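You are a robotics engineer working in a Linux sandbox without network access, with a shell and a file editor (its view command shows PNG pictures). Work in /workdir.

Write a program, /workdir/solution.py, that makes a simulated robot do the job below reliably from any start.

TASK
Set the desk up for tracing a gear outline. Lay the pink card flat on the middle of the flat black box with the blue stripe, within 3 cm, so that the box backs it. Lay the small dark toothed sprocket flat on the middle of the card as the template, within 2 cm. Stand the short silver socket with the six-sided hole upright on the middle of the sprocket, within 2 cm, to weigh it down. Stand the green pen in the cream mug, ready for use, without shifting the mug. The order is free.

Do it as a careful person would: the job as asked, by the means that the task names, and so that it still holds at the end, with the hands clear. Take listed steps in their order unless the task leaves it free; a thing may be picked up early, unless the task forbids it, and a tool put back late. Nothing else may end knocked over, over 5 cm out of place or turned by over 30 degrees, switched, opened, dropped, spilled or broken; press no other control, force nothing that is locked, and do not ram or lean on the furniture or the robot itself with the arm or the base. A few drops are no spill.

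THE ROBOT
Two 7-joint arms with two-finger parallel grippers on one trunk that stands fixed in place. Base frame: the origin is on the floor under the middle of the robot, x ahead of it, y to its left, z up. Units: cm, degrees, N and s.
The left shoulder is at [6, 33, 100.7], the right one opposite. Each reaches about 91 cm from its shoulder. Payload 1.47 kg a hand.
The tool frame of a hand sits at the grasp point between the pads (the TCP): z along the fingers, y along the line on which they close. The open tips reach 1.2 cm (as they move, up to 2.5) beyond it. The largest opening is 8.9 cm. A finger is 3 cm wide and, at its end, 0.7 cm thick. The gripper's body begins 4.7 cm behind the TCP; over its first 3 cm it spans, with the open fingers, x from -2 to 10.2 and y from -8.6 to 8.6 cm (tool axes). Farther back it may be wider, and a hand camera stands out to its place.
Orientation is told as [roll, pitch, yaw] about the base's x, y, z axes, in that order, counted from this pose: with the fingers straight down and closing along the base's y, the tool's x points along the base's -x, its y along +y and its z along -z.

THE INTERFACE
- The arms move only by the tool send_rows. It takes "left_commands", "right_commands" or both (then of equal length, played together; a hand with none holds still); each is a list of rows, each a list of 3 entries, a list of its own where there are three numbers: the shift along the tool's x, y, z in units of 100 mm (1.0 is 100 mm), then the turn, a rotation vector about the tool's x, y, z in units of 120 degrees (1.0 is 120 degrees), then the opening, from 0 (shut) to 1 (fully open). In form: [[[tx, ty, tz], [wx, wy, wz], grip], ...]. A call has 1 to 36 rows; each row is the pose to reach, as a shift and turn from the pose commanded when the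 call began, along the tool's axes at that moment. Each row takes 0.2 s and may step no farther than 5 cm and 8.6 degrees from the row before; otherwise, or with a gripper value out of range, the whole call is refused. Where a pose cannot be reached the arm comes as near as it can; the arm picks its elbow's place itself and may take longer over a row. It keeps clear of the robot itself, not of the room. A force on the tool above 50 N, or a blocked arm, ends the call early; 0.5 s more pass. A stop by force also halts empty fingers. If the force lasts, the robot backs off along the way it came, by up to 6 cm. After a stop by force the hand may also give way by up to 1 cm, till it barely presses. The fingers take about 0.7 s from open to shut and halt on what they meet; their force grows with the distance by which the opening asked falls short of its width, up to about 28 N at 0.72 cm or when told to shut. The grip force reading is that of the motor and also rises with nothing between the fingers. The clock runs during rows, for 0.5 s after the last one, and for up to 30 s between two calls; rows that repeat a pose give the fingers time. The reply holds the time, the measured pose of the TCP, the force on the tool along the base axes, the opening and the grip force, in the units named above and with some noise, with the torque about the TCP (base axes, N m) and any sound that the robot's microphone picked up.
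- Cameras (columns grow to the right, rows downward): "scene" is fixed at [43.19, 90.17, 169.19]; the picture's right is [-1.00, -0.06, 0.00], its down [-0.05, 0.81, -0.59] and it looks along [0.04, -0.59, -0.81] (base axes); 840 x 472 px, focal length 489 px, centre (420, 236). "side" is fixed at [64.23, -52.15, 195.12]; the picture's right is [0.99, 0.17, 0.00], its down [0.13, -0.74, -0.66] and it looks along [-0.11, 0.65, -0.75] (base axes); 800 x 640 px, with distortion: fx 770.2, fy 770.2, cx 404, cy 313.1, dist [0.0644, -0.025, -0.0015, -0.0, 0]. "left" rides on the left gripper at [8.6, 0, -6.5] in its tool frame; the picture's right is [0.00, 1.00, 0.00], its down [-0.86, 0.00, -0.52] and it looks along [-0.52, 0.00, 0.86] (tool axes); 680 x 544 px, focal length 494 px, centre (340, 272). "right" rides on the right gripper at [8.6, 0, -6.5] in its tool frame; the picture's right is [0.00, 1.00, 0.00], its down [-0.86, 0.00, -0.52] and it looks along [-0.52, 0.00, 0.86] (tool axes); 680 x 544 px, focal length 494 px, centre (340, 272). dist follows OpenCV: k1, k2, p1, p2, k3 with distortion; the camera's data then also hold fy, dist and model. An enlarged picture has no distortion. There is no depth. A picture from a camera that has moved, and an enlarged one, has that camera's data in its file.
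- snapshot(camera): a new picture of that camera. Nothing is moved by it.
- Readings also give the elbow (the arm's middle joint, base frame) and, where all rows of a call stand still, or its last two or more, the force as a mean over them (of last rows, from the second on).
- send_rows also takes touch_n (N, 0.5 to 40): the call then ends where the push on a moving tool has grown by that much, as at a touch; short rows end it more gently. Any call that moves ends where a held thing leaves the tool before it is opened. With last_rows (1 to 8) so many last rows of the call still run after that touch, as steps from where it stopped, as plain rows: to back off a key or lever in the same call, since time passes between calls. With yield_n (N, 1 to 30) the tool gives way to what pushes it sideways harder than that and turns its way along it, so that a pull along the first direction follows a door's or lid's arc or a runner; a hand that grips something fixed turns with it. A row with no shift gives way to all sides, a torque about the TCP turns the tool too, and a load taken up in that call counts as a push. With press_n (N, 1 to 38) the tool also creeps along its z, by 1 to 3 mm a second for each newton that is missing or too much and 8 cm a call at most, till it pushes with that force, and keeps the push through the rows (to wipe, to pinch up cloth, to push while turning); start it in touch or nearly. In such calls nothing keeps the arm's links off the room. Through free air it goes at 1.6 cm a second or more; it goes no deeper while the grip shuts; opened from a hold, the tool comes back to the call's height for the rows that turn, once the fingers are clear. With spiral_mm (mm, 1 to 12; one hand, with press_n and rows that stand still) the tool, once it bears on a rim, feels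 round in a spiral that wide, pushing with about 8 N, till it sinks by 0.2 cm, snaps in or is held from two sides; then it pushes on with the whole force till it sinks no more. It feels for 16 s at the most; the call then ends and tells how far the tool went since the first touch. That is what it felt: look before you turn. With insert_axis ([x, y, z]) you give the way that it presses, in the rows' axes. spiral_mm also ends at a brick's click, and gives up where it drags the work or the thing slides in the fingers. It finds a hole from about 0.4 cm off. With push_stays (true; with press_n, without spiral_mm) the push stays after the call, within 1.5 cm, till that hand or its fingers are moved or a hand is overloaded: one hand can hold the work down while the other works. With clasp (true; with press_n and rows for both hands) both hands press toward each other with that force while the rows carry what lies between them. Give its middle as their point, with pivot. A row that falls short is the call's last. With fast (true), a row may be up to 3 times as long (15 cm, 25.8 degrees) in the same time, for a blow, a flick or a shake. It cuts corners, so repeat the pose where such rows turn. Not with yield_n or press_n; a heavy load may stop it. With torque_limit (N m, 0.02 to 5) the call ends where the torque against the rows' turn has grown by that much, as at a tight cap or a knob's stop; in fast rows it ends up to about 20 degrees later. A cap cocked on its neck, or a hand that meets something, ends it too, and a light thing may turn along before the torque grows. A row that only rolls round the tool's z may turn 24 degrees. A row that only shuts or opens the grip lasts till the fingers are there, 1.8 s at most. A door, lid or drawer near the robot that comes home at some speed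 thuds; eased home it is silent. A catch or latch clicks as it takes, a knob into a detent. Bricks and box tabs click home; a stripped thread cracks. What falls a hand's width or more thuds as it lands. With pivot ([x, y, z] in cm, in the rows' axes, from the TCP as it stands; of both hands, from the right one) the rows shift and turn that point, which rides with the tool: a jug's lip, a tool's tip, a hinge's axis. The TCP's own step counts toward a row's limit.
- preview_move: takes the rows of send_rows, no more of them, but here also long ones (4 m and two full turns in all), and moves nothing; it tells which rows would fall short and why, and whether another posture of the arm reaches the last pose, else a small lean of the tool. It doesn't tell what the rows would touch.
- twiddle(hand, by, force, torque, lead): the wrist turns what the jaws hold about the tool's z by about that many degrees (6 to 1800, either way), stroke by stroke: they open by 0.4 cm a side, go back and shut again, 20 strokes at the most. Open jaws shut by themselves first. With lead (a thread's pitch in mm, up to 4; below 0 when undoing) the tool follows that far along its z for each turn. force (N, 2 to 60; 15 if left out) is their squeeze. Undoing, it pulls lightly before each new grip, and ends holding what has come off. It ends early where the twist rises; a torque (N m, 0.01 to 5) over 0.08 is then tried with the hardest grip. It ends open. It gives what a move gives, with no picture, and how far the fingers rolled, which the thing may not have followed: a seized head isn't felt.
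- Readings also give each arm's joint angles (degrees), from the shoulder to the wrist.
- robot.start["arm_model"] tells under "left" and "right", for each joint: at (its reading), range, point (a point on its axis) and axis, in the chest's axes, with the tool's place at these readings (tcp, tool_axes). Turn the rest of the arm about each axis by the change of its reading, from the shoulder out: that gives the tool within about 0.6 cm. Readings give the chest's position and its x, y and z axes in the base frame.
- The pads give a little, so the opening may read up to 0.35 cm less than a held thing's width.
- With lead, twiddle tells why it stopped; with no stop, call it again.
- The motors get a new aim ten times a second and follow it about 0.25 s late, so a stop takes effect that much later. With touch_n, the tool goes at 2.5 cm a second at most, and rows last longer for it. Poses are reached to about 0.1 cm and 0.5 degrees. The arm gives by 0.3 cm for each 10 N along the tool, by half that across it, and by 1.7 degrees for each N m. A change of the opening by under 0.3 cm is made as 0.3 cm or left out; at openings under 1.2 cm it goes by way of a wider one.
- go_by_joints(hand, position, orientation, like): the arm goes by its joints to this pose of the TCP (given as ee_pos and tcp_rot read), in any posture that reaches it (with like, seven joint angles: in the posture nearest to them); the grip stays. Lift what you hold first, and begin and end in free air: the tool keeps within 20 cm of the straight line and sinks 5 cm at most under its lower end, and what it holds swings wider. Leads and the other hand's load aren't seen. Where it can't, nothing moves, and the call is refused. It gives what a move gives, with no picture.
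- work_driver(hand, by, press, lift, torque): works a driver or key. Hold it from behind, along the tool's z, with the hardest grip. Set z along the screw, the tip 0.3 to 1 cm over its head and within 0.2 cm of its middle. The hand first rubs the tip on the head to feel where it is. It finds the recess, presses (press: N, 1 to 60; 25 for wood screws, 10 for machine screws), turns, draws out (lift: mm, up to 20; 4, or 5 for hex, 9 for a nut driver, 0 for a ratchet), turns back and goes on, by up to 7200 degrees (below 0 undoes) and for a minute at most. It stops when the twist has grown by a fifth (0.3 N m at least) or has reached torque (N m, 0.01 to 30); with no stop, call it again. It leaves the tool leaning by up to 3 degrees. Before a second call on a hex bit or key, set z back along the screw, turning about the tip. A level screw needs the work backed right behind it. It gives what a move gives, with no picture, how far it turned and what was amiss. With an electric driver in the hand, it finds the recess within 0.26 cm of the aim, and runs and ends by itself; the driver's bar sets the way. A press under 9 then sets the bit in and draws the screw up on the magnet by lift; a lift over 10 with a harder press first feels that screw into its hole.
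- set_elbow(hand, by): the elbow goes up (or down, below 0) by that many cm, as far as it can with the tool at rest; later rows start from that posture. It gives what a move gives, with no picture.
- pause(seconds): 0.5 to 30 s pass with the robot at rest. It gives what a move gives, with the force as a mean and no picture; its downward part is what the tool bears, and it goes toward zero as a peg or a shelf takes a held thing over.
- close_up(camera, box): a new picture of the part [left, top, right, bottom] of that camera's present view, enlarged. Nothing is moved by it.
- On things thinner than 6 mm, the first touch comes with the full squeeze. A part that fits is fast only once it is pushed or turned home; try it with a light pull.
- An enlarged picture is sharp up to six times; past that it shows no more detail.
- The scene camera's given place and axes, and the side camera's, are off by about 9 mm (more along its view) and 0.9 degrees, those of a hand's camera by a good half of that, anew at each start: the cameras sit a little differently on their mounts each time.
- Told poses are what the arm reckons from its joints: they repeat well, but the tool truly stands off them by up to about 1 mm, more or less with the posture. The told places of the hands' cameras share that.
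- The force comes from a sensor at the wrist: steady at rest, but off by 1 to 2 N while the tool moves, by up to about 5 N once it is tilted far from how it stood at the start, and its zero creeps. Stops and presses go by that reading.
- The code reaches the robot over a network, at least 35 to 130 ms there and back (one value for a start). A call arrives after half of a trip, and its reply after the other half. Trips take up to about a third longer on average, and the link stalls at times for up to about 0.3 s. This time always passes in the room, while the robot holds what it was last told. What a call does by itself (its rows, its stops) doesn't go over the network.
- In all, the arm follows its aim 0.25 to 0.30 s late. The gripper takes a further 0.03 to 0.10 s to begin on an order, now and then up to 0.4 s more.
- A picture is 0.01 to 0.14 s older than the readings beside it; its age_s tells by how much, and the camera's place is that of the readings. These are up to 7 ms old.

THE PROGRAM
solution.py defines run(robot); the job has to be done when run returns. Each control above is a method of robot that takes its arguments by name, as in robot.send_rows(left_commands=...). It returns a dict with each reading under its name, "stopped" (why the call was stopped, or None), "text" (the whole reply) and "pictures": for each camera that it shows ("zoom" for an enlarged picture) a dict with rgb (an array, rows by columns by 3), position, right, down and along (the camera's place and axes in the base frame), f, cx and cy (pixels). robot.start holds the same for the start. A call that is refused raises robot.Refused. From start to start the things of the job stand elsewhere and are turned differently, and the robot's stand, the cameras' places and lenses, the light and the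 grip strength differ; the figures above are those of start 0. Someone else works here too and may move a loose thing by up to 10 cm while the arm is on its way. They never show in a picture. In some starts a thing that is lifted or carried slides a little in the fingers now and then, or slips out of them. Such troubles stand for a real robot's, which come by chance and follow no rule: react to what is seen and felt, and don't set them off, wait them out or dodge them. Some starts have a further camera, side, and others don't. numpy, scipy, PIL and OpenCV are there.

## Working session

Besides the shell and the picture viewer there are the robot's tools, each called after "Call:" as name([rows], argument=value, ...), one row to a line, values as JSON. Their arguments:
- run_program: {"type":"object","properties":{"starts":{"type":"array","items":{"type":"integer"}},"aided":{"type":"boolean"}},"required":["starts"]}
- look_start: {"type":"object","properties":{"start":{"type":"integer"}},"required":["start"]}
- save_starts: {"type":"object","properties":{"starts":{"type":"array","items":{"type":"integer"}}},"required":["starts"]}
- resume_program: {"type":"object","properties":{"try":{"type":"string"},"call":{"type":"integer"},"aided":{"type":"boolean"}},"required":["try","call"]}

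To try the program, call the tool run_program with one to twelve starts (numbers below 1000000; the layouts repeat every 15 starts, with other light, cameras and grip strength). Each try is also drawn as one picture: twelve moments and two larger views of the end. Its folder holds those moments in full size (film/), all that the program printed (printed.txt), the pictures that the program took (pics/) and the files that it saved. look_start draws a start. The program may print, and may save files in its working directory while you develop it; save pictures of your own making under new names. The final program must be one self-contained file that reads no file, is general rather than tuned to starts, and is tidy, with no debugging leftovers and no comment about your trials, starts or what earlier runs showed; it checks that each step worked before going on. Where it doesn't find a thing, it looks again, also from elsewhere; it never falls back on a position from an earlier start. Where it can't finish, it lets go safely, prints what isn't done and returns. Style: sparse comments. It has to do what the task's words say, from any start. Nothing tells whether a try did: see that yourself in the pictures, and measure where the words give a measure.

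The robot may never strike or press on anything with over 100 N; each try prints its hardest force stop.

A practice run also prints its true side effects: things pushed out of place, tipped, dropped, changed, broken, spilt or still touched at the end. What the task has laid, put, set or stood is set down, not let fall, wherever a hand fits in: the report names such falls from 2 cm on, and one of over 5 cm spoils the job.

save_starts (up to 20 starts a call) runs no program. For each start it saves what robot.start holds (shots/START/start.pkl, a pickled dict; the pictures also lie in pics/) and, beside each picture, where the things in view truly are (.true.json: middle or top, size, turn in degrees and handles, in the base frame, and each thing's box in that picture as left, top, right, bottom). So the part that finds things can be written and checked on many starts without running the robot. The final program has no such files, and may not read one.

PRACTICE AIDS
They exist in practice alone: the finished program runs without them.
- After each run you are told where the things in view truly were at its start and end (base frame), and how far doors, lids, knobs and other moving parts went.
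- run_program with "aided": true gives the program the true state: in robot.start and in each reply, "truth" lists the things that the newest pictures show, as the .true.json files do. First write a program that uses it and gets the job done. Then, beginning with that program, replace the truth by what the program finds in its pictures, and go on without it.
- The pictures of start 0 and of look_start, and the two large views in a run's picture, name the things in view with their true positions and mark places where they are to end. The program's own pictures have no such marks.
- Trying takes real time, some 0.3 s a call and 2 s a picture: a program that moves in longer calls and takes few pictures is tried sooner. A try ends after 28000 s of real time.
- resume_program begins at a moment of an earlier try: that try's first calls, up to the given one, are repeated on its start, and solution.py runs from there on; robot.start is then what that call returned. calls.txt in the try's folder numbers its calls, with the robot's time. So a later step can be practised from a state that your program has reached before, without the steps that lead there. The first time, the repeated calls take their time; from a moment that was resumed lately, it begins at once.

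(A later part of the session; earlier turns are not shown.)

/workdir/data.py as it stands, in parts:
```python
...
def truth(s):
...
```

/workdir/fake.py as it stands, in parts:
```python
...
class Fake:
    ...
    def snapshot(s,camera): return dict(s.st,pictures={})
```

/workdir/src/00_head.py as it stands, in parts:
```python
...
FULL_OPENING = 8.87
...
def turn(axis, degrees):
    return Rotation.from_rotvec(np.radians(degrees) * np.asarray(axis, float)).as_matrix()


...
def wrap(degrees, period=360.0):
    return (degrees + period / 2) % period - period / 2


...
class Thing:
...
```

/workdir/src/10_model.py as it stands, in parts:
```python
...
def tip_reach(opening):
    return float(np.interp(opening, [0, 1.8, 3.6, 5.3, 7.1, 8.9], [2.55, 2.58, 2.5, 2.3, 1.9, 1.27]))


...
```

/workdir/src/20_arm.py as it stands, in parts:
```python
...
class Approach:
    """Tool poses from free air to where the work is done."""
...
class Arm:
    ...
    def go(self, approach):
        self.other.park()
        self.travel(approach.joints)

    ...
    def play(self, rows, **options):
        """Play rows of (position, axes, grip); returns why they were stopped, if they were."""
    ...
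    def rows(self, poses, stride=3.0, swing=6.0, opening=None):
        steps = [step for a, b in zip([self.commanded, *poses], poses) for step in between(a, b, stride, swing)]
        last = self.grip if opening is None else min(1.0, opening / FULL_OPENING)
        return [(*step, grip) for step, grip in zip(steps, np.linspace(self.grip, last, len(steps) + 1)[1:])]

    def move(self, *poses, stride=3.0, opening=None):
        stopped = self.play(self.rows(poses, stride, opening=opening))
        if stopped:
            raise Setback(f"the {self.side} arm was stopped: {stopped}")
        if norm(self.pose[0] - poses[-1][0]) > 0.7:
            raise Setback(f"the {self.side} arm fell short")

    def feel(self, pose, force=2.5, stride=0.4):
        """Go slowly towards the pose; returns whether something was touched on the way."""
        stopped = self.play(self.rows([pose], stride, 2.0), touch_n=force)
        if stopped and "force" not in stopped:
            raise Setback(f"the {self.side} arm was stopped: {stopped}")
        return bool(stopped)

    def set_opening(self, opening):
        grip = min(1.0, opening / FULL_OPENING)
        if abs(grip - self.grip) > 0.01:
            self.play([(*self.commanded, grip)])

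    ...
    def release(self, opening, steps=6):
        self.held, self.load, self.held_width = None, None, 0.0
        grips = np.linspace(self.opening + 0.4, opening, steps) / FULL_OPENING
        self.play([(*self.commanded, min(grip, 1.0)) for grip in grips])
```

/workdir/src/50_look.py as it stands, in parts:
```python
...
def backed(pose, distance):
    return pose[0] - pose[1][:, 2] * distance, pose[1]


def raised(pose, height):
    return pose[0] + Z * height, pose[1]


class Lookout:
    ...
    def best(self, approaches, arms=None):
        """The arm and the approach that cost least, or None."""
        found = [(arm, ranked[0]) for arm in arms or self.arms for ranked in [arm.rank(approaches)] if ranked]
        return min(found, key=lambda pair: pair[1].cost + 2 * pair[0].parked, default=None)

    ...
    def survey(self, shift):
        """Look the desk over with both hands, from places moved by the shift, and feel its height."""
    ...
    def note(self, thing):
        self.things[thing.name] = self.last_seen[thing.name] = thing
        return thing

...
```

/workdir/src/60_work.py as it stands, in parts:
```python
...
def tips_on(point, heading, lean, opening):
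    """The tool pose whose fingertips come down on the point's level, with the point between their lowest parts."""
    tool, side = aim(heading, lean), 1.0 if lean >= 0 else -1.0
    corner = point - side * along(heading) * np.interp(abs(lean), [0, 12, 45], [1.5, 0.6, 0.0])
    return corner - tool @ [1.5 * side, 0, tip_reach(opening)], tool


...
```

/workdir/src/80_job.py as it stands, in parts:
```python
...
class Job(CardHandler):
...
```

```bash
cd /workdir && cat src/50_look.py && cat dev.sh && cat exp/dbg.py && cat exp/s1.py && cat exp/full.py && cat lg.sh
```

```text
# ---------------------------------------------------------------- looking

# For the left hand, mirrored for the right: the camera's place, the heading and the slant of its view.
FIRST_VIEWS = (((40, 6, 128), 145, 0), ((58, 12, 138), 170, -8), ((56, 42, 138), 195, -8), ((41, 52, 130), 200, 0))


def view_pose(eye, heading, slant):
    tool = aim(heading, slant - CAMERA_SLANT)
    return np.asarray(eye, float) - tool @ CAMERA_MOUNT, tool


def backed(pose, distance):
    return pose[0] - pose[1][:, 2] * distance, pose[1]


def raised(pose, height):
    return pose[0] + Z * height, pose[1]


class Lookout:
    """Keeps the room's model up to date with the hand cameras."""

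    def __init__(self, robot):
        self.robot, self.room = robot, Room()
        readings = dict(robot.start)
        self.arms = left, right = [Arm(robot, side, readings, self.room) for side in ("left", "right")]
        left.other, right.other = right, left
        self.things = self.room.things
        self.last_seen = {}
        self.fallen = set()
        self.calibration = None
        self.desk_tones = {}
        self.overview = [self.photograph(arm, robot.start) for arm in self.arms if arm.side in robot.start["pictures"]]

    def best(self, approaches, arms=None):
        """The arm and the approach that cost least, or None."""
        found = [(arm, ranked[0]) for arm in arms or self.arms for ranked in [arm.rank(approaches)] if ranked]
        return min(found, key=lambda pair: pair[1].cost + 2 * pair[0].parked, default=None)

    def photograph(self, arm, reply=None):
        data = (reply or self.robot.snapshot(camera=arm.side))["pictures"][arm.side]
        picture = Picture(data, arm.side, arm.pose, arm.opening, self.desk_tones.get(arm.side), arm.load)
        self.desk_tones[arm.side] = picture.desk_tone
        if self.calibration:
            picture.set_mount(self.calibration.mount(arm.side))
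            picture.mask_hand(0.25)
        return picture

    def survey(self, shift):
        """Look the desk over with both hands, from places moved by the shift, and feel its height."""
        pictures = list(self.overview)
        for arm in self.arms[::-1]:
            for eye, heading, slant in FIRST_VIEWS:
                pose = view_pose((eye + shift) * [1, arm.sign, 1], heading * arm.sign, slant)
                for approach in arm.rank([Approach([pose], arm.opening)])[:1]:
                    arm.go(approach)
                    pictures.append(self.photograph(arm))
        calibration = Calibration(pictures)
        self._model(pictures, calibration.level)
        calibration.pin_level(self._feel_desk())
        self._model(pictures, calibration.level)
        self.calibration = calibration

    def _model(self, pictures, level):
        self.room.level, self.room.heights = level, None
        for picture in pictures:
            picture.mask_hand(0.25)
        measure_desk(self.room, pictures)
        self.things.clear()
        for name in ("box", "mug", "card", "pen", "sprocket", "socket"):
            found = [thing for picture in pictures for thing in [detect(picture, self.room, name)] if thing]
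            if found:
                self.note(max(found, key=lambda thing: thing.score))
        map_clutter(self.room, pictures)

    def free_spots(self, near, skip=(), room_needed=7.0):
        """Places on the bare desk, those near the given one and with room around them first."""
        room = self.room
        grid = np.meshgrid(np.arange(room.front + 8, room.back - 8, 2.0), np.arange(*room.ends, 2.0), room.level)
        spots = np.stack(grid, -1).reshape(-1, 3)
        free = room.distance(spots + Z * 0.5, ("desk", *skip))
        cost = norm(spots[:, :2] - near[:2]) - 3 * np.minimum(free, 11.0)
        return [spots[i] for i in np.argsort(cost) if free[i] > room_needed]

    def _feel_desk(self):
        for spot in self.free_spots(np.array([45.0, 15.0]), room_needed=4.5)[:200:10]:
            downs = [(spot + Z * tip_reach(3.6), aim(heading)) for heading in range(0, 360, 30)]
            found = self.best([Approach([raised(down, 7), raised(down, 1.5), down], 3.6, ("", "desk")) for down in downs])
            if found:
                arm, approach = found
                arm.go(approach)
                arm.move(raised(approach.poses[-1], 2.5), opening=3.6)
                touched = arm.feel(raised(approach.poses[-1], -2.5), stride=0.25)
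                level = arm.pose[0][2] - tip_reach(3.6)
                arm.move(approach.poses[0])
                if touched:
                    return level
        raise Setback("the desk's top was not felt")

    def note(self, thing):
        self.things[thing.name] = self.last_seen[thing.name] = thing
        return thing

    def sight(self, picture, name, least_seen=0.6):
        thing = picture and detect(picture, self.room, name, least_seen, self.last_seen.get(name))
        return thing and self.note(thing)

    def watch(self, arm, name, least_seen=0.5):
        """The thing as the hand's camera shows it once it lies still; None, and forgotten, if it is not in view."""
        before = self.things.get(name)
        for _ in range(5):
            seen = self.sight(self.photograph(arm), name, least_seen)
            if not seen and not before or seen and before and apart(seen.foot, before.foot) < 0.5:
                break
            before = seen
            self.robot.pause(seconds=0.6)
        if not seen:
            self.things.pop(name, None)
        return seen

    def view(self, point, distance=30.0):
        """A picture of the point from about that far, taken as nearly from above as an arm manages."""
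        busy = [arm for arm in self.arms if arm.held]
        load = busy[0].load if busy else None
        for slants in ((0, -12, 12), (-25, 25, -38, -50)):
            views = []
            for slant, heading in itertools.product(slants, range(0, 360, 30)):
                eye = point - distance * aim(heading, slant)[:, 2]
                views.append(Approach([view_pose(eye, heading, slant)], FULL_OPENING, (), load, abs(slant) / 15))
            found = self.best(views, busy)
            if found:
                arm, approach = found
                arm.go(approach)
                if not busy:
                    arm.set_opening(FULL_OPENING)
                return self.photograph(arm)
        return None

    def search(self, name):
        """Look for a thing where it was last seen, then all over the desk."""
        room = self.room
        self.things.pop(name, None)
        places = [np.array([x, y, room.level]) for x in (room.front + 14, room.back - 16)
                  for y in np.arange(room.ends[0] + 14, room.ends[1], 24.0)]
        last = self.last_seen[name].foot if name in self.last_seen else np.array([room.front + 25, 15, room.level])
        for place in [last] + sorted(places, key=lambda place: apart(place, last)):
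            picture = self.view(place, 36.0)
            if self.sight(picture, name):
                map_clutter(room, [picture])
                return self.things[name]
        raise Setback(f"the {name} was not found")

    def find(self, name):
        return self.things.get(name) or self.search(name)


#!/bin/bash
cd /workdir; cat src/*.py exp/dbg.py exp/${1:-full}.py > solution.py; python3 -m pyflakes solution.py 2>/dev/null | grep -v redefinition; python3 -c "import solution"

# ---- development only
import time as _time
np.set_printoptions(precision=2,suppress=True,linewidth=220)
_LOG=[]
def log(*a):
    with open('log.txt','a') as f: print(*a,file=f)
class Spy:
    def __init__(s,r): s.r=r; s.start=r.start; s.Refused=r.Refused; s.n=0; s.truth={}; s.upd(r.start)
    def upd(s,rep):
        for t in rep.get('truth') or []: s.truth[t['name']]=t
    def __getattr__(s,k):
        f=getattr(s.r,k)
        def g(**kw):
            s.n+=1
            try: rep=f(**kw)
            except s.Refused as e: log(s.n,k,'REFUSED',e); raise
            s.upd(rep)
            h=kw.get('hand') or ('left' if 'left_commands' in kw else 'right' if 'right_commands' in kw else kw.get('camera'))
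            o={a:b for a,b in kw.items() if not a.endswith('commands') and a not in('position','orientation','like','hand','camera')}
            if k in('snapshot','close_up'):
                log(s.n,k,h,' | '.join('%s %s y%s t%s'%(t['name'].split()[-1],t['centre'],t['yaw'],t['tilt']) for t in rep.get('truth') or [] if 'yaw' in t and 'binder' not in t['name']))
            elif k=='pause': log(s.n,'pause',kw)
            else: log(s.n,'t%.1f'%rep['time'],k[:5],h,len(kw.get(h+'_commands',[])),o,rep[h+'_ee_pos'],rep[h+'_tcp_rot'],'F',rep[h+'_ft_force'],'op',rep[h+'_opening'],rep[h+'_finger_force'],'q',np.round(rep[h+'_joint angles']).astype(int).tolist(),'STOP '+rep['stopped'] if rep['stopped'] else '')
            return rep
        return g
def _trace(cls,name,show=lambda r:''):
    f=getattr(cls,name)
    def g(self,*a,**k):
        t=_time.process_time(); log('>>',name,*[x for x in a if isinstance(x,(str,Thing))])
        try: r=f(self,*a,**k)
        except Setback as e: log('!!',name,e); raise
        log('<<',name,'%.1fs'%(_time.process_time()-t),show(r)); return r
    setattr(cls,name,g)
def _ap(a): return 'cost %.1f z%s q%s'%(a.cost,a.poses[-1][1][:,2],np.round(a.joints).astype(int).tolist())
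def _plan(r): return r and (r[-2].side,_ap(r[-1]))
for _n in('sight','search'): _trace(Job,_n,str)
for _n in('plan_grasp','plan_pinch'): _trace(Job,_n,_plan)
for _n in('survey','stand_pen','lay_card','stack','slide','grasp','slide_to_edge','set_aside','set_down','lay_down','recover','check','put_down','note_slip','let_go','advance'): _trace(Job,_n)
_trace(Job,'_feel_desk',str)
def guarded(f):
    def run(robot):
        import traceback
        try: f(Spy(robot))
        except Exception as e: log(traceback.format_exc()); print('ENDED BY',repr(e)[:150])
    return run
_gw=green_within_rim
def green_within_rim(p,m): r=_gw(p,m); log('green',r); return r
def tru(job,key='thirteen-tooth sprocket'):
    job.robot.snapshot(camera='scene'); t=job.robot.truth[key]; return np.array(t['centre']),t['yaw'],t['tilt']
def setup(robot):
    job=Job(robot); r=job.room; r.level=81.95; r.front=25; r.back=85; r.clutter=cKDTree([[0,0,-100]]); return job
def trial(job,arm,phase,clear,lean=0,dx=0.0,grip=0.0,shake=1,h0=-157,N=7,pics=False):
    c,yaw,_=tru(job)
    head=yaw+phase; head+=round((h0-head)/(360/13))*360/13
    foot=np.array([c[0],c[1],81.95])+along(head)*dx
    pose=tips_on(foot+Z*clear,head,lean,7.2)
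    ap=arm.rank([Approach([backed(pose,4),pose],FULL_OPENING,('','desk'))])[0]
    arm.go(ap); arm.set_opening(FULL_OPENING)
    rise=clear+(tip_reach(7.2)-tip_reach(8.87))*-pose[1][2,2]
    arm.move(raised(pose,1.0-rise),stride=1.5)
    arm.feel(raised(pose,-rise-.6),stride=.2); zt=arm.pose[0][2]
    pose=raised(pose,zt+rise-pose[0][2])
    arm.move(pose)
    arm.play([(*arm.commanded,grip)]); arm.play([(*arm.commanded,grip)]*2)
    F=arm.readings[arm.side+'_ft_force'][2]; op=arm.opening; z0=arm.pose[0][2]; ff=arm.readings[arm.side+'_finger_force']
    up=raised(pose,1.5); arm.move(up,stride=.5); out=[]
    for k in range(N):
        c,y,t=tru(job); L=(c-arm.pose[0])@arm.pose[1]; out.append('[%.1f %.1f %.2f y%d t%d o%.2f]'%(*L,wrap(y-head,360/13),t,arm.opening))
        if pics: job.robot.snapshot(camera=arm.side)
        if arm.opening<5: break
        a=(up[0]+[3,0,0],up[1]); b=(up[0]+[0,3,0],turn(Z,8)@up[1])
        if shake: arm.play(arm.rows([a,up,b,up]*(2 if shake==1 else 1),3.1/shake,8.2/shake))
        else: job.robot.pause(seconds=6)
    print('shake',shake,'ph %.1f cl %.2f lean %d dx %.1f grip %.2f: Fz %.1f op %.2f ff %.0f dz %.2f'%(phase,clear,lean,dx,grip,F,op,ff,z0-zt),*out,'LOST' if arm.opening<5 else 'op %.2f'%arm.opening)
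    if arm.opening>5: arm.feel(raised(pose,-.6),stride=.2)
    arm.release(FULL_OPENING); arm.move(backed(pose,4))
@guarded
def run(robot):
    job=setup(robot); arm=job.arms[1]
    q=90/13
    for k in(dict(phase=0,shake=0),dict(phase=0,shake=1,pics=True),dict(phase=q,shake=0),dict(phase=q,shake=1,N=12),dict(phase=q,shake=4,N=10)):
        try: trial(job,arm,clear=.04,**k)
        except Setback as e: print(e); arm.set_opening(FULL_OPENING); arm.move(raised(arm.pose,4))
run=guarded(run)
#!/bin/bash
# lg.sh run from-pattern [width] [keep-thing]
K=${4:-NONE}
sed -n "/$2/,\$p" runs/$1/log.txt | python3 -c "
import sys,re
for l in sys.stdin:
    l=l.rstrip()
    if l.startswith('>> sight') or re.match(r'<< \w+ \S+s *$',l): continue
    m=re.match(r'(\d+ snapshot \w+) (.*)',l)
    if m: l=m[1]+' '+' | '.join(p for p in m[2].split(' | ') if re.match('$K',p))
    l=re.sub(r'STOP stopped in (row \d+).*force on the tool changed.*',r'TOUCH \1',l)
    l=re.sub(r'Thing\(name=|foot=array','',l); l=re.sub(r'(\d\.\d\d)\d{3,}',r'\1',l).replace(' {} ',' ')
    print(l[:${3:-200}])
"
```

```bash
cd /workdir && cat src/40_find.py
```

```text
# ---------------------------------------------------------------- finding things

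@dataclass
class Cue:
    """Pairs of points on a thing, between which one of the named maps should fall by its step."""
    steps: dict
    inner: np.ndarray
    outer: np.ndarray
    weight: float = 1.0


def across(points, normals, widths):
    return tuple(np.concatenate([points + sign * width * normals for width in widths]) for sign in (-1, 1))


def circle(radius, z, count=24):
    normals = along(np.arange(count) * 360.0 / count)
    return normals * radius + Z * z, normals


def rectangle(length, width, z, counts):
    points, normals = [], []
    for sign in (1, -1):
        for normal, run, out, span, count in ((Y, X, width, length, counts[0]), (X, Y, length, width, counts[1])):
            points += [sign * normal * out / 2 + run * t * span + Z * z for t in np.linspace(-0.44, 0.44, count)]
            normals += [sign * normal] * count
    return np.array(points), np.array(normals)


def cues(name, eye=None, coarse=False):
    """What a thing looks like. With the eye in its own frame, its outline follows the sides in view."""
    length, width, height = SIZES[name]

    def outline(points, normals):
        if eye is None:
            return points, normals
        return np.where((((eye - points) * normals).sum(1) > 0)[:, None], points * [1, 1, 0], points), normals

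    if name == "card":
        return [Cue({"pink": 1}, *across(*rectangle(length, width, height, (6, 6)), [1.0] if coarse else [0.15, 0.6]))]
    if name == "box":
        slant = np.array([1.0, 0.457, 0.0]) / np.hypot(1, 0.457)
        spine = np.array([[-2.1 - 0.457 * y, y, height] for y in (-6.0, -5.3, -4.6, 0.0, 4.6, 5.3, 6.0)])
        stripe = across(np.vstack([spine + 1.68 * slant, spine - 1.68 * slant]), np.repeat([slant, -slant], 7, 0),
                        [1.0] if coarse else [0.2, 0.6])
        sides = across(*outline(*rectangle(length, width, height, (8, 8))), [2.5] if coarse else [0.2, 0.8])
        return [Cue({"dark": 1, "black or blue": 1}, *sides, weight=2.0), Cue({"blue": 1}, *stripe)]
    if name == "pen":
        def flanks(xs):
            spine = np.array([[x, 0, 0.5] for x in xs])
            return (np.vstack([spine, spine] if coarse else [spine + Y * 0.25, spine - Y * 0.25]),
                    np.vstack([spine + Y * 1.1, spine - Y * 1.1]))
        ends = np.array([[end + way * gap, 0, 0.85]
                         for gap in (-0.2, -0.7, 0.2, 0.7) for end, way in ((1.9, 1), (-6.1, -1))])
        return [Cue({"green": 1}, *flanks([-5.4, -4.2, -3, -2, -0.4, 1.2]), weight=2.0),
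                Cue({"green": 1}, ends[:4], ends[4:]), Cue({"dark": 1}, *flanks([2.6, 3.6, 4.6]))]
    if name == "sprocket":
        steel, teeth = {"grey": 1, "shade": 0.4}, np.arange(13) * 360.0 / 13
        disc = Cue(steel, circle(2.5, height, 13)[0], circle(4.2, height / 2, 13)[0])
        notches = [np.vstack([along(angles) * radius for radius in radii]) + Z * height / 2 for angles, radii in
                   ((teeth, (3.1, 3.4)), (teeth + 180 / 13, (3.2, 3.45)))]
        return [disc] if coarse else [disc, Cue(steel, *notches, weight=2.0)]
    if name == "socket":
        # Its top mirrors whatever is above it.
        flats = along(np.arange(6) * 60.0 + 30)
        spots = np.vstack([flats * 1.39 + np.cross(Z, flats) * t + Z * height for t in (-0.4, 0, 0.4)])
        top = Cue({"grey": 1, "cool": 1, "light": 0.5},
                  *(circle(radius, height, 16)[0] for radius in ((1.7, 2.7) if coarse else (1.85, 2.35))))
        hole = Cue({"light": 0.15, "shade": 0.3, "blue": 0.5}, *across(spots, -np.tile(flats, (3, 1)), [0.17]))
        return [top] if coarse else [top, hole]
    rim, normals = circle(3.73, height)
    gap = 0.7 if coarse else 0.5
    return [Cue({"light": 0.25}, np.vstack([rim, rim]), np.vstack([rim + gap * normals, rim - gap * normals])),
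            Cue({"cream": 1}, rim, circle(7.5, height)[0], weight=0.5)]


# Key colour, its distance from the middle at most, grid, yaw period, yaw step, least score.
SEARCH = {
    "box": ("blue", 6.0, 1.5, 360.0, 10.0, 0.72),
    "card": ("pink", 4.0, 1.0, 180.0, 12.0, 0.76),
    "pen": ("green", 1.0, 0.4, 360.0, 6.0, 0.76),
    "sprocket": ("grey", 1.5, 0.6, 360.0 / 13, None, 0.75),
    "socket": ("cool", 1.5, 0.4, 60.0, None, 0.76),
    "mug": ("cream", 4.5, 0.35, 0.0, None, 0.66),
}
STACK = ("box", "card", "sprocket", "socket")


def rate(picture, marks, feet, yaws):
    """For each pose: how well the cues hold where they can be seen, and the share that can be seen."""
    east, north = along(yaws)[:, None], along(yaws + 90)[:, None]
    total, seen, weights = 0.0, 0.0, sum(cue.weight for cue in marks)
    for cue in marks:
        local = np.vstack([cue.inner, cue.outer])
        points = feet[:, None] + local[:, :1] * east + local[:, 1:2] * north + local[:, 2:] * Z
        layers = [picture.unblocked.astype(np.float32)] + [picture.maps[key] / step for key, step in cue.steps.items()]
        inner, outer = np.split(picture.sample(cv2.merge(layers), points), 2, 1)
        visible = np.minimum(inner[..., 0], outer[..., 0]) > 0.99
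        falls = np.clip((inner - outer)[..., 1:], -0.5, 1) * visible[..., None]
        total = total + cue.weight / weights * falls.mean(1).max(-1)
        seen = seen + cue.weight / weights * visible.mean(1)
    return total / np.maximum(seen, 0.05), seen


def merit(score, seen):
    return score * seen + 0.35 * (1 - seen)


def refine(picture, thing, span):
    """The best-fitting pose near the given one, and the share of the thing that is in view."""
    period, stride = SEARCH[thing.name][3:5]
    swing = stride or period / 2
    steps = np.linspace(-1, 1, 7)
    while span > 0.08:
        moves = np.array(list(itertools.product(steps, steps, steps if period else [0.0])))
        feet, yaws = thing.foot + moves * [span, span, 0], thing.yaw + moves[:, 2] * swing
        score, seen = rate(picture, cues(thing.name, thing.local(picture.eye)), feet, yaws)
        worth = merit(score, seen)
        near_best = worth > worth.max() - 0.004
        middle = moves[near_best].mean(0)
        best = np.flatnonzero(near_best)[norm(moves[near_best] - middle).argmin()]
        thing = Thing(thing.name, feet[best], float(yaws[best]), float(score[best]))
        span, swing = span * 0.45, swing * 0.5
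    return thing, float(seen[best])


def support(room, name, points):
    """Height of what the named thing would rest on with its middle at each point."""
    heights = np.full(points.shape[:-1], room.level)
    below = STACK[:STACK.index(name)] if name in STACK else ("box",) * (name == "pen")
    for other in below:
        if other in room.things:
            thing = room.things[other]
            heights = np.where(thing.covers(points), np.maximum(heights, thing.top[2]), heights)
    return heights


def detect(picture, room, name, least_seen=0.7, expected=None):
    """The named thing as this picture shows it, or None. A fit where it is expected may be weaker."""
    colour, reach, grid, period, stride, least = SEARCH[name]
    xs, ys = np.arange(room.front - 0.5, room.back, grid), np.arange(*room.ends, grid)
    feet = np.stack([*np.meshgrid(xs, ys), np.zeros((len(ys), len(xs)))], -1)
    feet[..., 2] = support(room, name, feet)
    keyed = picture.sample(picture.maps[colour] * picture.unblocked, feet + Z * SIZES[name][2]) > 0.5
    feet = feet[ndimage.maximum_filter(keyed, 2 * int(reach / grid) + 1)]
    if name != "mug" and "mug" in room.things:
        feet = feet[~room.things["mug"].covers(feet)]
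    if not len(feet):
        return None
    yaws = np.arange(0, period, stride) if stride else np.zeros(1)
    marks = cues(name, coarse=True)
    worth = np.array([merit(*rate(picture, marks, feet, np.full(len(feet), yaw))) for yaw in yaws])
    fits = []
    for _ in range(4):
        turned, spot = np.unravel_index(worth.argmax(), worth.shape)
        if worth[turned, spot] < 0.3:
            break
        fits.append(refine(picture, Thing(name, feet[spot], yaws[turned]), max(0.6, 1.6 * grid)))
        close = norm(feet - feet[spot]) < 3.0
        worth[np.ix_(np.abs(wrap(yaws - yaws[turned], period or 360)) < 40, close)] = -1

    def credit(thing):
        if not expected:
            return 0.0
        # Seen in part, the box looks alike end for end.
        alike = 0.06 * (np.cos(np.radians(thing.yaw - expected.yaw)) - 1) * (name == "box")
        return 0.12 * (apart(thing.foot, expected.foot) < 1.5) + alike

    fits = [(merit(thing.score, seen), thing) for thing, seen in fits
            if thing.score + credit(thing) > least and seen >= least_seen]
    if not fits:
        return None
    score, thing = max(fits, key=lambda fit: fit[0] + credit(fit[1]))
    if name == "mug":
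        thing.yaw = handle_bearing(picture, thing)
    return replace(thing, score=float(score))


def handle_bearing(picture, mug):
    angles = np.arange(0, 360, 5.0)
    spine = mug.foot + np.stack([along(angles) * r + Z * z for r, z in ((5, 8.3), (5.8, 8.3), (6.6, 7.8))], 1)
    aside = along(angles + 90)[:, None] * 1.8
    light, left, right = (picture.sample(picture.maps["light"], spine + side * aside) for side in (0, 1, -1))
    ridge = np.clip(light - left, -0.3, 0.3) + np.clip(light - right, -0.3, 0.3)
    return float(angles[(ridge + picture.sample(picture.maps["cream"], spine)).mean(1).argmax()])


def green_within_rim(picture, mug):
    """The area of the mug's mouth, in square cm, that shows green."""
    spots = np.stack(np.meshgrid(*[np.arange(-3.9, 4, 0.1)] * 2, 0.0), -1).reshape(-1, 3)
    green = picture.sample(picture.maps["green"] * picture.unblocked, mug.top + spots[norm(spots) < 3.9])
    return float((green > 0.5).sum() * 0.01)


def desk_mask(picture):
    return (cv2.blur(picture.maps["desk"], (3, 3)) > 0.5).astype(np.uint8) * picture.unblocked


def measure_desk(room, pictures):
    """Set the desk's front edge, back and ends from where the pictures show its top."""
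    cell = 0.2
    xs, ys = np.arange(15, 120, cell), np.arange(-90, 95, 1.0)
    plane = np.stack([*np.meshgrid(xs, ys), np.full((len(ys), len(xs)), room.level)], -1)
    tops, fronts = [], []
    for picture in pictures:
        top = ndimage.binary_opening(picture.sample(desk_mask(picture), plane, True), np.ones((3, 11)))
        seen = ndimage.minimum_filter(picture.sample(picture.unblocked, plane, True), (3, 21)) > 0
        tops.append(top)
        first = top.argmax(1)
        rows = top.any(1) & seen[np.arange(len(ys)), first] & (xs[first] < picture.eye[0])
        fronts += list(xs[first[rows]] - cell / 2)
    labels, _ = ndimage.label(np.any(tops, 0))
    if not labels.any() or len(fronts) < 15:
        raise Setback("the desk's front edge was not found")
    top = labels == np.bincount(labels[labels > 0]).argmax()
    rows = np.flatnonzero(top.sum(1) * cell > 8)
    fronts = np.array(fronts)
    room.front = float(np.median(fronts[fronts < np.percentile(fronts, 25) + 1.5]))
    room.back = float(np.percentile(xs[len(xs) - 1 - top[rows, ::-1].argmax(1)], 80))
    room.ends = (float(ys[rows[0]] - 3), float(ys[rows[-1]] + 3))


def map_clutter(room, pictures):
    """Whatever else stands on the desk: the columns of space through which no picture has seen its top."""
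    xs, ys = np.arange(room.front + 1, room.back - 1.5), np.arange(*room.ends)
    plane = np.stack([*np.meshgrid(xs, ys), np.full((len(ys), len(xs)), room.level)], -1)
    if room.heights is None:
        room.heights = np.full(plane.shape[:2], 35)
    for thing in room.things.values():
        room.heights[thing.covers(plane, 2.0 if thing.name == "mug" else 1.2)] = 0
    if "mug" in room.things:
        room.heights[norm(plane - room.things["mug"].place(5.8 * X)) < 3.0] = 0
    for picture in pictures:
        mask = cv2.morphologyEx(desk_mask(picture), cv2.MORPH_CLOSE, np.ones((7, 7), np.uint8)) * picture.unblocked
        for height in range(room.heights.max()):
            room.heights[(room.heights > height) & (picture.sample(mask, plane + Z * height, True) > 0)] = height
    heights = ndimage.grey_opening(room.heights, (2, 2))
    room.clutter = cKDTree(np.vstack([plane[heights > height] + Z * (height + 0.5) for height in range(35)] + [-100 * Z]))
```

```bash
cd /workdir && cat > exp/s2.py <<'EOF'
def tru(job,key='thirteen-tooth sprocket'):
    job.robot.snapshot(camera='scene'); t=job.robot.truth[key]; return np.array(t['centre']),t['yaw'],t['tilt']
def trial(job,phase,clear=.05,grip=0.0,N=6):
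    c,yaw,_=tru(job); foot=np.array([c[0],c[1],job.room.level]); job.note(Thing('sprocket',foot,yaw))
    aps=[]
    for k in range(26):
        head=yaw+phase+k*180/13; pose=tips_on(foot+Z*clear,head,0,7.2)
        aps.append(Approach([backed(pose,6),pose],FULL_OPENING,('sprocket','desk'),tag=head))
    arm,ap=job.best(aps); head=ap.tag; pose=ap.poses[-1]
    arm.go(ap); arm.set_opening(FULL_OPENING)
    rise=clear+(tip_reach(7.2)-tip_reach(8.87))
    arm.move(raised(pose,1.0-rise),stride=1.5)
    arm.feel(raised(pose,-rise-.6),stride=.2); zt=arm.pose[0][2]
    pose=raised(pose,zt+rise-pose[0][2])
    arm.move(pose)
    arm.play([(*arm.commanded,grip)]); arm.play([(*arm.commanded,grip)]*2)
    op=arm.opening; ff=arm.readings[arm.side+'_finger_force']
    up=raised(pose,1.5); arm.move(up,stride=.5); out=[]
    for k in range(N):
        c,y,t=tru(job); L=(c-arm.pose[0])@arm.pose[1]; out.append('[%.1f %.1f %.2f y%d t%d o%.2f]'%(*L,wrap(y-head,360/13),t,arm.opening))
        if arm.opening<5: break
        a=(up[0]+[-2,0,0],up[1]); b=(up[0]+[0,2,0],turn(Z,8)@up[1])
        arm.play(arm.rows([a,up,b,up]*2,3.1,8.2))
    print('ph %.1f grip %.2f: op %.2f ff %.0f'%(phase,grip,op,ff),*out,'LOST' if arm.opening<5 else 'op %.2f'%arm.opening)
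    if arm.opening>5: arm.feel(raised(pose,-.6),stride=.2)
    arm.release(FULL_OPENING); arm.move(backed(pose,6))
@guarded
def run(robot):
    job=Job(robot); job.survey(np.zeros(3))
    q=90/13
    for k in(dict(phase=0),dict(phase=q),dict(phase=0,grip=6.95/8.87),dict(phase=q,grip=6.95/8.87)):
        try: trial(job,**k)
        except Setback as e:
            print(e)
            for arm in job.arms:
                if not arm.parked: arm.set_opening(FULL_OPENING); arm.move(raised(arm.pose,4))
EOF
./dev.sh s2
```

```text
(no output)
```

Call:
run_program(starts=[0,1,4], aided=true)

```text
start 0: the program ran to its end; ended at 167 s after 115 calls; force stops 0; side effects: none; picture: runs/017_start0/film.png
truly, at the start (base frame, cm): index card middle [44.9, 35.1, 82.1], turned -86.0 degrees; drive belt box middle [67.9, 38.4, 84.0], turned 1.0 degrees; thirteen-tooth sprocket middle [66.8, 3.9, 82.3], turned -155.0 degrees; socket middle [83.3, 29.1, 83.8], turned 174.0 degrees; pen middle [39.1, -1.5, 82.5], turned 55.0 degrees; mug middle [41.1, 62.9, 86.7], turned -86.0 degrees
truly, at the end (base frame, cm): index card middle [44.9, 35.1, 82.1], turned -86.0 degrees; drive belt box middle [67.9, 38.4, 84.0], turned 1.0 degrees; thirteen-tooth sprocket middle [67.0, 3.9, 82.3], turned -155.0 degrees; socket middle [83.3, 29.1, 83.8], turned 174.0 degrees; pen middle [39.1, -1.5, 82.5], turned 55.0 degrees; mug middle [41.1, 62.9, 86.7], turned -86.0 degrees; torch middle [53.0, -36.4, 84.2], turned -90.0 degrees
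truly, parts that move: key cabinet door turns from 0 (shut) to 105 (open) degrees: 0 at the start, 0 to 0 on the way, 0 at the end
ph 0.0 grip 0.00: op 7.20 ff 28 [-0.0 -0.0 1.57 y0 t0 o7.20] [-0.0 -0.0 1.58 y0 t1 o7.20] [-0.1 0.0 1.59 y0 t0 o7.20] [-0.0 -0.1 1.49 y0 t0 o7.20] [-0.0 -0.0 1.50 y0 t0 o7.20] [-0.1 -0.0 1.52 y0 t0 o7.20] op 7.20
ph 6.9 grip 0.00: op 7.28 ff 28 [0.1 -0.0 1.49 y6 t0 o7.28] [0.0 -0.0 1.47 y6 t0 o7.28] [0.1 -0.0 1.55 y6 t0 o7.28] [0.1 0.0 1.54 y6 t0 o7.28] [0.1 -0.0 1.55 y6 t0 o7.28] [0.1 -0.0 1.52 y6 t0 o7.28] op 7.28
ph 0.0 grip 0.78: op 7.16 ff 17 [0.0 -0.0 1.49 y0 t0 o7.16] [0.1 0.1 1.51 y0 t0 o7.16] [0.0 -0.0 1.52 y0 t0 o7.16] [0.0 -0.1 1.52 y0 t0 o7.16] [0.1 0.0 1.50 y0 t1 o7.16] [0.1 0.0 1.50 y0 t0 o7.16] op 7.16
ph 6.9 grip 0.78: op 7.28 ff 18 [-0.0 0.0 1.65 y6 t0 o7.28] [-0.1 -0.0 1.66 y7 t0 o7.28] [-0.1 -0.0 1.65 y6 t0 o7.28] [-0.0 -0.1 1.67 y6 t0 o7.28] [-0.1 -0.0 1.63 y7 t0 o7.28] [-0.0 0.0 1.61 y7 t0 o7.28] op 7.28

start 1: the program ran to its end; ended at 172 s after 116 calls; force stops 0; side effects: none; picture: runs/017_start1/film.png
truly, at the start (base frame, cm): index card middle [30.6, 0.2, 82.1], turned -86.0 degrees; drive belt box middle [56.3, -16.7, 84.0], turned -176.0 degrees; thirteen-tooth sprocket middle [36.9, -27.3, 82.3], turned 124.0 degrees; socket middle [77.8, 3.6, 83.8], turned 89.0 degrees; pen middle [33.2, -17.1, 82.5], turned 26.0 degrees; mug middle [34.6, 32.6, 86.7], turned -152.0 degrees
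truly, at the end (base frame, cm): index card middle [30.6, 0.2, 82.1], turned -86.0 degrees; drive belt box middle [56.3, -16.7, 84.0], turned -176.0 degrees; thirteen-tooth sprocket middle [37.1, -27.1, 82.3], turned 121.0 degrees; socket middle [77.8, 3.6, 83.8], turned 89.0 degrees; pen middle [33.2, -17.1, 82.5], turned 26.0 degrees; mug middle [34.6, 32.6, 86.7], turned -152.0 degrees; radio volume knob middle [67.0, -50.2, 87.6], turned to 0.0 degrees (shut 0.0, open 270.0); radio middle [72.2, -45.0, 91.6], turned -90.0 degrees; radio tuning knob middle [67.0, -54.9, 87.6], turned to 0.0 degrees (shut 0.0, open 270.0); torch middle [43.0, -66.0, 84.2], turned -90.0 degrees
truly, parts that move: key cabinet door turns from 0 (shut) to 105 (open) degrees: 0 at the start, 0 to 0 on the way, 0 at the end; radio volume knob turns from 0 (shut) to 270 (open) degrees: 0 at the start, 0 to 0 on the way, 0 at the end; radio tuning knob turns from 0 (shut) to 270 (open) degrees: 0 at the start, 0 to 0 on the way, 0 at the end
ph 0.0 grip 0.00: op 7.20 ff 27 [0.1 -0.0 1.52 y-13 t0 o7.20] [0.0 -0.1 1.57 y-13 t0 o7.20] [-0.0 -0.0 1.57 y12 t0 o7.20] [-0.0 -0.0 1.56 y12 t0 o7.20] [0.1 0.0 1.55 y-13 t0 o7.20] [0.0 -0.0 1.57 y-13 t0 o7.20] op 7.20
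ph 6.9 grip 0.00: op 7.23 ff 27 [-0.1 -0.0 1.52 y6 t0 o7.23] [-0.0 -0.0 1.51 y6 t0 o7.23] [-0.0 -0.0 1.65 y6 t0 o7.23] [-0.1 -0.0 1.52 y6 t0 o7.23] [-0.1 -0.0 1.62 y6 t0 o7.23] [-0.1 -0.1 1.56 y6 t0 o7.23] op 7.23
ph 0.0 grip 0.78: op 7.29 ff 17 [0.0 0.0 1.62 y0 t0 o7.29] [0.0 -0.1 1.64 y0 t0 o7.29] [0.1 -0.0 1.64 y0 t0 o7.29] [0.1 -0.0 1.62 y0 t0 o7.29] [0.0 -0.0 1.65 y0 t0 o7.29] [0.1 -0.0 1.59 y0 t0 o7.29] op 7.29
ph 6.9 grip 0.78: op 7.23 ff 16 [-0.0 -0.1 1.59 y-6 t0 o7.23] [-0.0 -0.0 1.72 y-9 t0 o7.17] [0.0 -0.0 1.75 y-9 t0 o7.17] [-0.0 -0.1 1.70 y-9 t0 o7.17] [0.4 -1.1 3.19 y-9 t0 o6.93] [-0.3 -0.1 3.06 y-9 t0 o6.93] op 6.93

start 4: the program ran to its end; ended at 171 s after 116 calls; force stops 0; side effects: none; picture: runs/017_start4/film.png
truly, at the start (base frame, cm): index card middle [66.4, 37.5, 82.1], turned -86.0 degrees; drive belt box middle [62.9, -7.9, 84.0], turned -159.0 degrees; thirteen-tooth sprocket middle [41.9, -15.8, 82.3], turned -56.0 degrees; socket middle [66.7, 23.3, 83.8], turned 70.0 degrees; pen middle [43.1, 9.7, 82.5], turned 52.0 degrees; mug middle [36.7, 42.4, 86.7], turned -134.0 degrees
truly, at the end (base frame, cm): index card middle [66.4, 37.5, 82.1], turned -86.0 degrees; drive belt box middle [62.9, -7.9, 84.0], turned -159.0 degrees; thirteen-tooth sprocket middle [42.1, -15.9, 82.3], turned -63.0 degrees; socket middle [66.7, 23.3, 83.8], turned 70.0 degrees; pen middle [43.1, 9.7, 82.5], turned 52.0 degrees; mug middle [36.7, 42.4, 86.7], turned -134.0 degrees; torch middle [48.0, -46.5, 84.2], turned -90.0 degrees; radio volume knob middle [72.0, -45.2, 87.6], turned to 0.0 degrees (shut 0.0, open 270.0); radio middle [77.2, -40.0, 91.6], turned -90.0 degrees
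truly, parts that move: radio volume knob turns from 0 (shut) to 270 (open) degrees: 0 at the start, 0 to 0 on the way, 0 at the end; radio tuning knob turns from 0 (shut) to 270 (open) degrees: 0 at the start, 0 to 0 on the way, 0 at the end; key cabinet door turns from 0 (shut) to 105 (open) degrees: 0 at the start, 0 to 0 on the way, 0 at the end
ph 0.0 grip 0.00: op 7.27 ff 29 [0.1 0.0 1.52 y-13 t0 o7.27] [-0.0 0.0 1.60 y-13 t0 o7.27] [0.1 0.1 1.62 y-13 t0 o7.27] [0.0 -0.0 1.53 y-13 t0 o7.27] [0.1 0.0 1.60 y-13 t0 o7.27] [0.0 0.0 1.58 y-13 t0 o7.27] op 7.27
ph 6.9 grip 0.00: op 7.24 ff 28 [0.0 0.0 1.53 y5 t0 o7.24] [0.1 -0.0 1.48 y5 t0 o7.24] [0.0 -0.0 1.46 y6 t0 o7.24] [0.1 -0.0 1.49 y6 t0 o7.24] [0.2 -0.0 1.53 y3 t0 o7.16] [0.1 -0.0 1.59 y3 t0 o7.16] op 7.16
ph 0.0 grip 0.78: op 7.20 ff 17 [-0.0 0.0 1.54 y1 t0 o7.20] [-0.0 0.0 1.53 y1 t0 o7.20] [0.0 0.1 1.51 y0 t0 o7.20] [0.0 0.0 1.53 y1 t0 o7.20] [0.0 -0.0 1.59 y1 t0 o7.20] [-0.0 0.0 1.58 y1 t0 o7.20] op 7.20
ph 6.9 grip 0.78: op 7.24 ff 16 [0.1 -0.1 1.53 y5 t0 o7.24] [0.0 -0.1 1.64 y2 t0 o7.16] [0.0 -0.0 1.71 y2 t0 o7.16] [0.1 -0.0 1.65 y2 t0 o7.16] [0.0 0.1 1.77 y2 t0 o7.16] [0.0 -0.1 1.67 y2 t0 o7.16] op 7.16
```

```bash
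cd /workdir && ls runs | tail -8 && ./lg.sh 014_start3 '>> stack sprocket' 190 'sprocket' | head -60
```

```text
014_start2
014_start3
014_start4
015_start3
016_start3
017_start0
017_start1
017_start4
>> stack sprocket card
>> plan_grasp 'sprocket', ([ 61.84, -29.12,  81.92]), yaw=9.80, score=1.0)
<< plan_grasp 0.4s ('right', 'cost 2.1 z[ 0.  0. -1.] q[-16, 20, 24, 98, -9, 64, -14]')
>> grasp 'sprocket', ([ 61.84, -29.12,  81.92]), yaw=9.80, score=1.0)
105 t206.7 go_by left 0 [52.8, 25.35, 114.3] [17.3, 19.9, -142.4] F [0.4, -0.1, -0.3] op 8.87 0.1 q [-24, -24, 28, 118, 13, 58, 34]
106 t208.4 go_by left 0 [27.35, 45.33, 128.45] [0.2, 15.2, -149.7] F [0.0, -0.1, -0.2] op 8.87 0.0 q [-30, -40, 0, 100, 0, 105, 0]
107 t209.8 go_by right 0 [49.38, -43.2, 115.2] [7.2, 5.4, 175.9] F [0.1, -0.1, -0.3] op 8.87 0.0 q [-22, -10, 11, 99, -5, 85, -6]
108 t211.9 go_by right 0 [61.83, -29.14, 93.84] [0.0, -0.2, -156.3] F [-0.1, 0.2, -0.1] op 8.87 0.1 q [-17, 20, 25, 98, -9, 64, -14]
109 t213.4 send_ right 1 [61.84, -29.14, 93.84] [0.0, -0.2, -156.3] F [0.0, -0.2, 0.0] op 8.87 0.1 q [-17, 20, 25, 98, -9, 64, -14]
110 snapshot right sprocket [61.6, -28.9, 82.3] y37.0 t0
<< sight 0.1s 'sprocket', ([ 61.42, -29.08,  81.92]), yaw=9.23, score=1.0)
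111 t214.8 send_ right 3 [61.4, -29.12, 87.8] [0.2, 0.1, -156.9] F [0.0, 0.2, 0.1] op 8.87 0.0 q [-17, 23, 23, 104, -11, 55, -12]
112 snapshot right sprocket [61.6, -28.9, 82.3] y37.0 t0
<< sight 0.1s 'sprocket', ([ 61.34, -29.08,  81.92]), yaw=9.23, score=1.0)
113 t216.1 send_ right 3 [61.24, -29.1, 84.2] [0.1, 0.0, -156.9] F [-0.1, -0.1, -0.2] op 8.87 0.1 q [-16, 26, 22, 106, -13, 50, -11]
114 t218.1 send_ right 9 {'touch_n': 2.5} [61.3, -29.12, 83.27] [0.1, 0.0, -156.9] F [-0.2, 0.1, 0.8] op 8.87 0.1 q [-16, 27, 22, 107, -13, 49, -10] TOUCH row 7
115 t218.9 send_ right 1 [61.34, -29.06, 83.85] [0.1, 0.0, -156.9] F [0.0, -0.1, -0.1] op 8.87 0.0 q [-16, 26, 22, 106, -13, 50, -10]
116 t220.6 send_ right 1 [61.37, -29.1, 83.9] [0.1, 0.0, -156.9] F [0.3, 0.0, -0.1] op 7.19 21.0 q [-16, 26, 22, 106, -13, 50, -10]
117 t221.5 send_ right 2 [61.37, -29.1, 83.9] [0.1, 0.0, -156.9] F [0.0, -0.1, -0.1] op 7.19 20.7 q [-16, 26, 22, 106, -13, 50, -10]
118 t222.5 send_ right 2 [61.29, -29.08, 84.82] [0.1, 0.0, -156.9] F [0.1, -0.2, -1.3] op 7.19 20.4 q [-16, 25, 22, 106, -12, 51, -11]
119 t223.8 send_ right 3 [61.32, -29.08, 90.91] [0.1, 0.0, -156.9] F [-0.1, -0.1, -1.1] op 7.19 20.7 q [-16, 20, 23, 102, -9, 59, -13]
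120 t226.1 go_by right 0 [60.87, -3.97, 102.01] [0.1, -0.2, -135.9] F [0.5, -0.5, -0.4] op 0.61 3.2 q [9, 34, 30, 65, -16, 85, -8] STOP stopped (right hand): the held thing left the tool; th
!! stack the sprocket slipped
!! advance the sprocket slipped
>> recover
>> note_slip
121 t226.8 send_ right 1 [60.86, -3.94, 102.01] [0.2, -0.3, -135.9] F [0.2, 0.0, 0.1] op 0.0 17.1 q [10, 34, 30, 65, -16, 85, -8]
122 t227.8 send_ right 2 [60.86, -3.94, 102.02] [0.2, -0.3, -135.9] F [-0.1, -0.1, -0.3] op 0.0 16.6 q [10, 34, 30, 65, -16, 85, -8]
123 t228.8 send_ right 1 [60.86, -3.94, 102.02] [0.2, -0.3, -135.9] F [0.1, 0.0, -0.1] op 0.41 0.1 q [10, 34, 30, 65, -16, 85, -8]
>> advance sprocket
>> search sprocket
124 t231.5 go_by right 0 [57.32, -2.03, 107.96] [0.1, 31.3, 150.1] F [0.3, -0.1, 0.1] op 0.41 0.1 q [22, 16, 23, 87, -38, 73, 84]
125 t232.9 send_ right 1 [57.33, -2.02, 107.95] [0.1, 31.3, 150.1] F [0.2, 0.2, 0.0] op 8.87 0.1 q [22, 16, 24, 87, -38, 73, 84]
126 snapshot right sprocket [63.5, -5.6, 86.5] y73.0 t3
<< sight 0.1s 'sprocket', ([63.99, -5.63, 85.92]), yaw=-8.07, score=0.78)
<< search 0.3s 'sprocket', ([63.99, -5.63, 85.92]), yaw=-8.07, score=0.78)
>> advance sprocket
>> stack sprocket card
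>> plan_grasp 'sprocket', ([63.99, -5.63, 85.92]), yaw=-8.07, score=0.78)
<< plan_grasp 0.4s ('right', 'cost 1.8 z[ 0.  0. -1.] q[12, 38, 22, 65, -13, 80, 82]')
>> grasp 'sprocket', ([63.99, -5.63, 85.92]), yaw=-8.07, score=0.78)
127 t234.8 go_by right 0 [63.96, -5.65, 97.85] [0.3, 0.1, 130.7] F [0.1, 0.3, 0.0] op 8.87 0.2 q [12, 38, 22, 64, -14, 80, 81]
128 t235.6 send_ right 1 [63.96, -5.66, 97.87] [0.0, 0.0, 130.4] F [0.0, -0.1, -0.2] op 8.87 0.0 q [12, 37, 22, 65, -13, 80, 82]
129 snapshot right sprocket [63.5, -5.6, 86.5] y73.0 t3
<< sight 0.1s 'sprocket', ([63.43, -5.58, 86.12]), yaw=-13.84, score=0.70)
130 pause {'seconds': 0.6}
131 snapshot right sprocket [63.5, -5.6, 86.5] y73.0 t3
<< sight 0.1s 'sprocket', ([63.49, -5.58, 86.12]), yaw=-13.26, score=0.71)
132 t238.2 send_ right 2 [63.46, -5.66, 92.05] [0.2, -0.1, 125.2] F [0.1, -0.1, 0.0] op 8.87 0.0 q [12, 37, 20, 74, -13, 71, 87]
133 snapshot right sprocket [63.5, -5.6, 86.5] y73.0 t3
<< sight 0.1s 'sprocket', ([63.45, -5.48, 86.12]), yaw=-11.53, score=0.75)
134 t239.7 send_ right 3 [63.36, -5.52, 88.39] [0.1, 0.0, 126.9] F [0.0, -0.2, 0.2] op 8.87 0.1 q [12, 39, 20, 78, -14, 65, 86]
135 t241.8 send_ right 9 {'touch_n': 2.5} [63.44, -5.46, 87.48] [0.1, 0.0, 126.9] F [-0.3, -0.2, 1.5] op 8.87 0.0 q [12, 39, 20, 79, -14, 64, 86] TOUCH row 8
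136 t242.7 send_ right 1 [63.42, -5.58, 88.09] [0.1, 0.0, 126.9] F [0.1, -0.2, -0.2] op 8.87 0.1 q [12, 39, 20, 79, -14, 65, 86]
137 t244.2 send_ right 1 [63.43, -5.58, 88.1] [0.0, 0.0, 126.9] F [0.0, -0.2, -0.1] op 7.19 20.7 q [12, 39, 20, 79, -13, 65, 86]
138 t245.2 send_ right 2 [63.43, -5.58, 88.1] [0.0, 0.0, 126.9] F [-0.1, -0.2, -0.4] op 7.19 21.1 q [12, 39, 20, 79, -13, 65, 86]
139 t246.2 send_ right 2 [63.4, -5.52, 89.1] [0.1, 0.0, 126.9] F [0.0, -0.1, -1.1] op 7.19 20.8 q [12, 38, 20, 78, -13, 66, 86]
140 t247.5 send_ right 3 [63.36, -5.56, 95.1] [0.1, 0.0, 126.9] F [-0.2, 0.0, -0.8] op 7.19 21.1 q [12, 36, 20, 71, -12, 75, 85]
141 t249.5 go_by right 0 [60.94, -3.89, 101.99] [-0.1, 0.2, 123.7] F [0.0, 0.1, -0.8] op 7.19 20.3 q [15, 32, 20, 66, -11, 84, 90]
142 snapshot right sprocket [61.0, -4.0, 100.4] y69.0 t4Exception ignored on flushing sys.stdout:
BrokenPipeError: [Errno 32] Broken pipe
```

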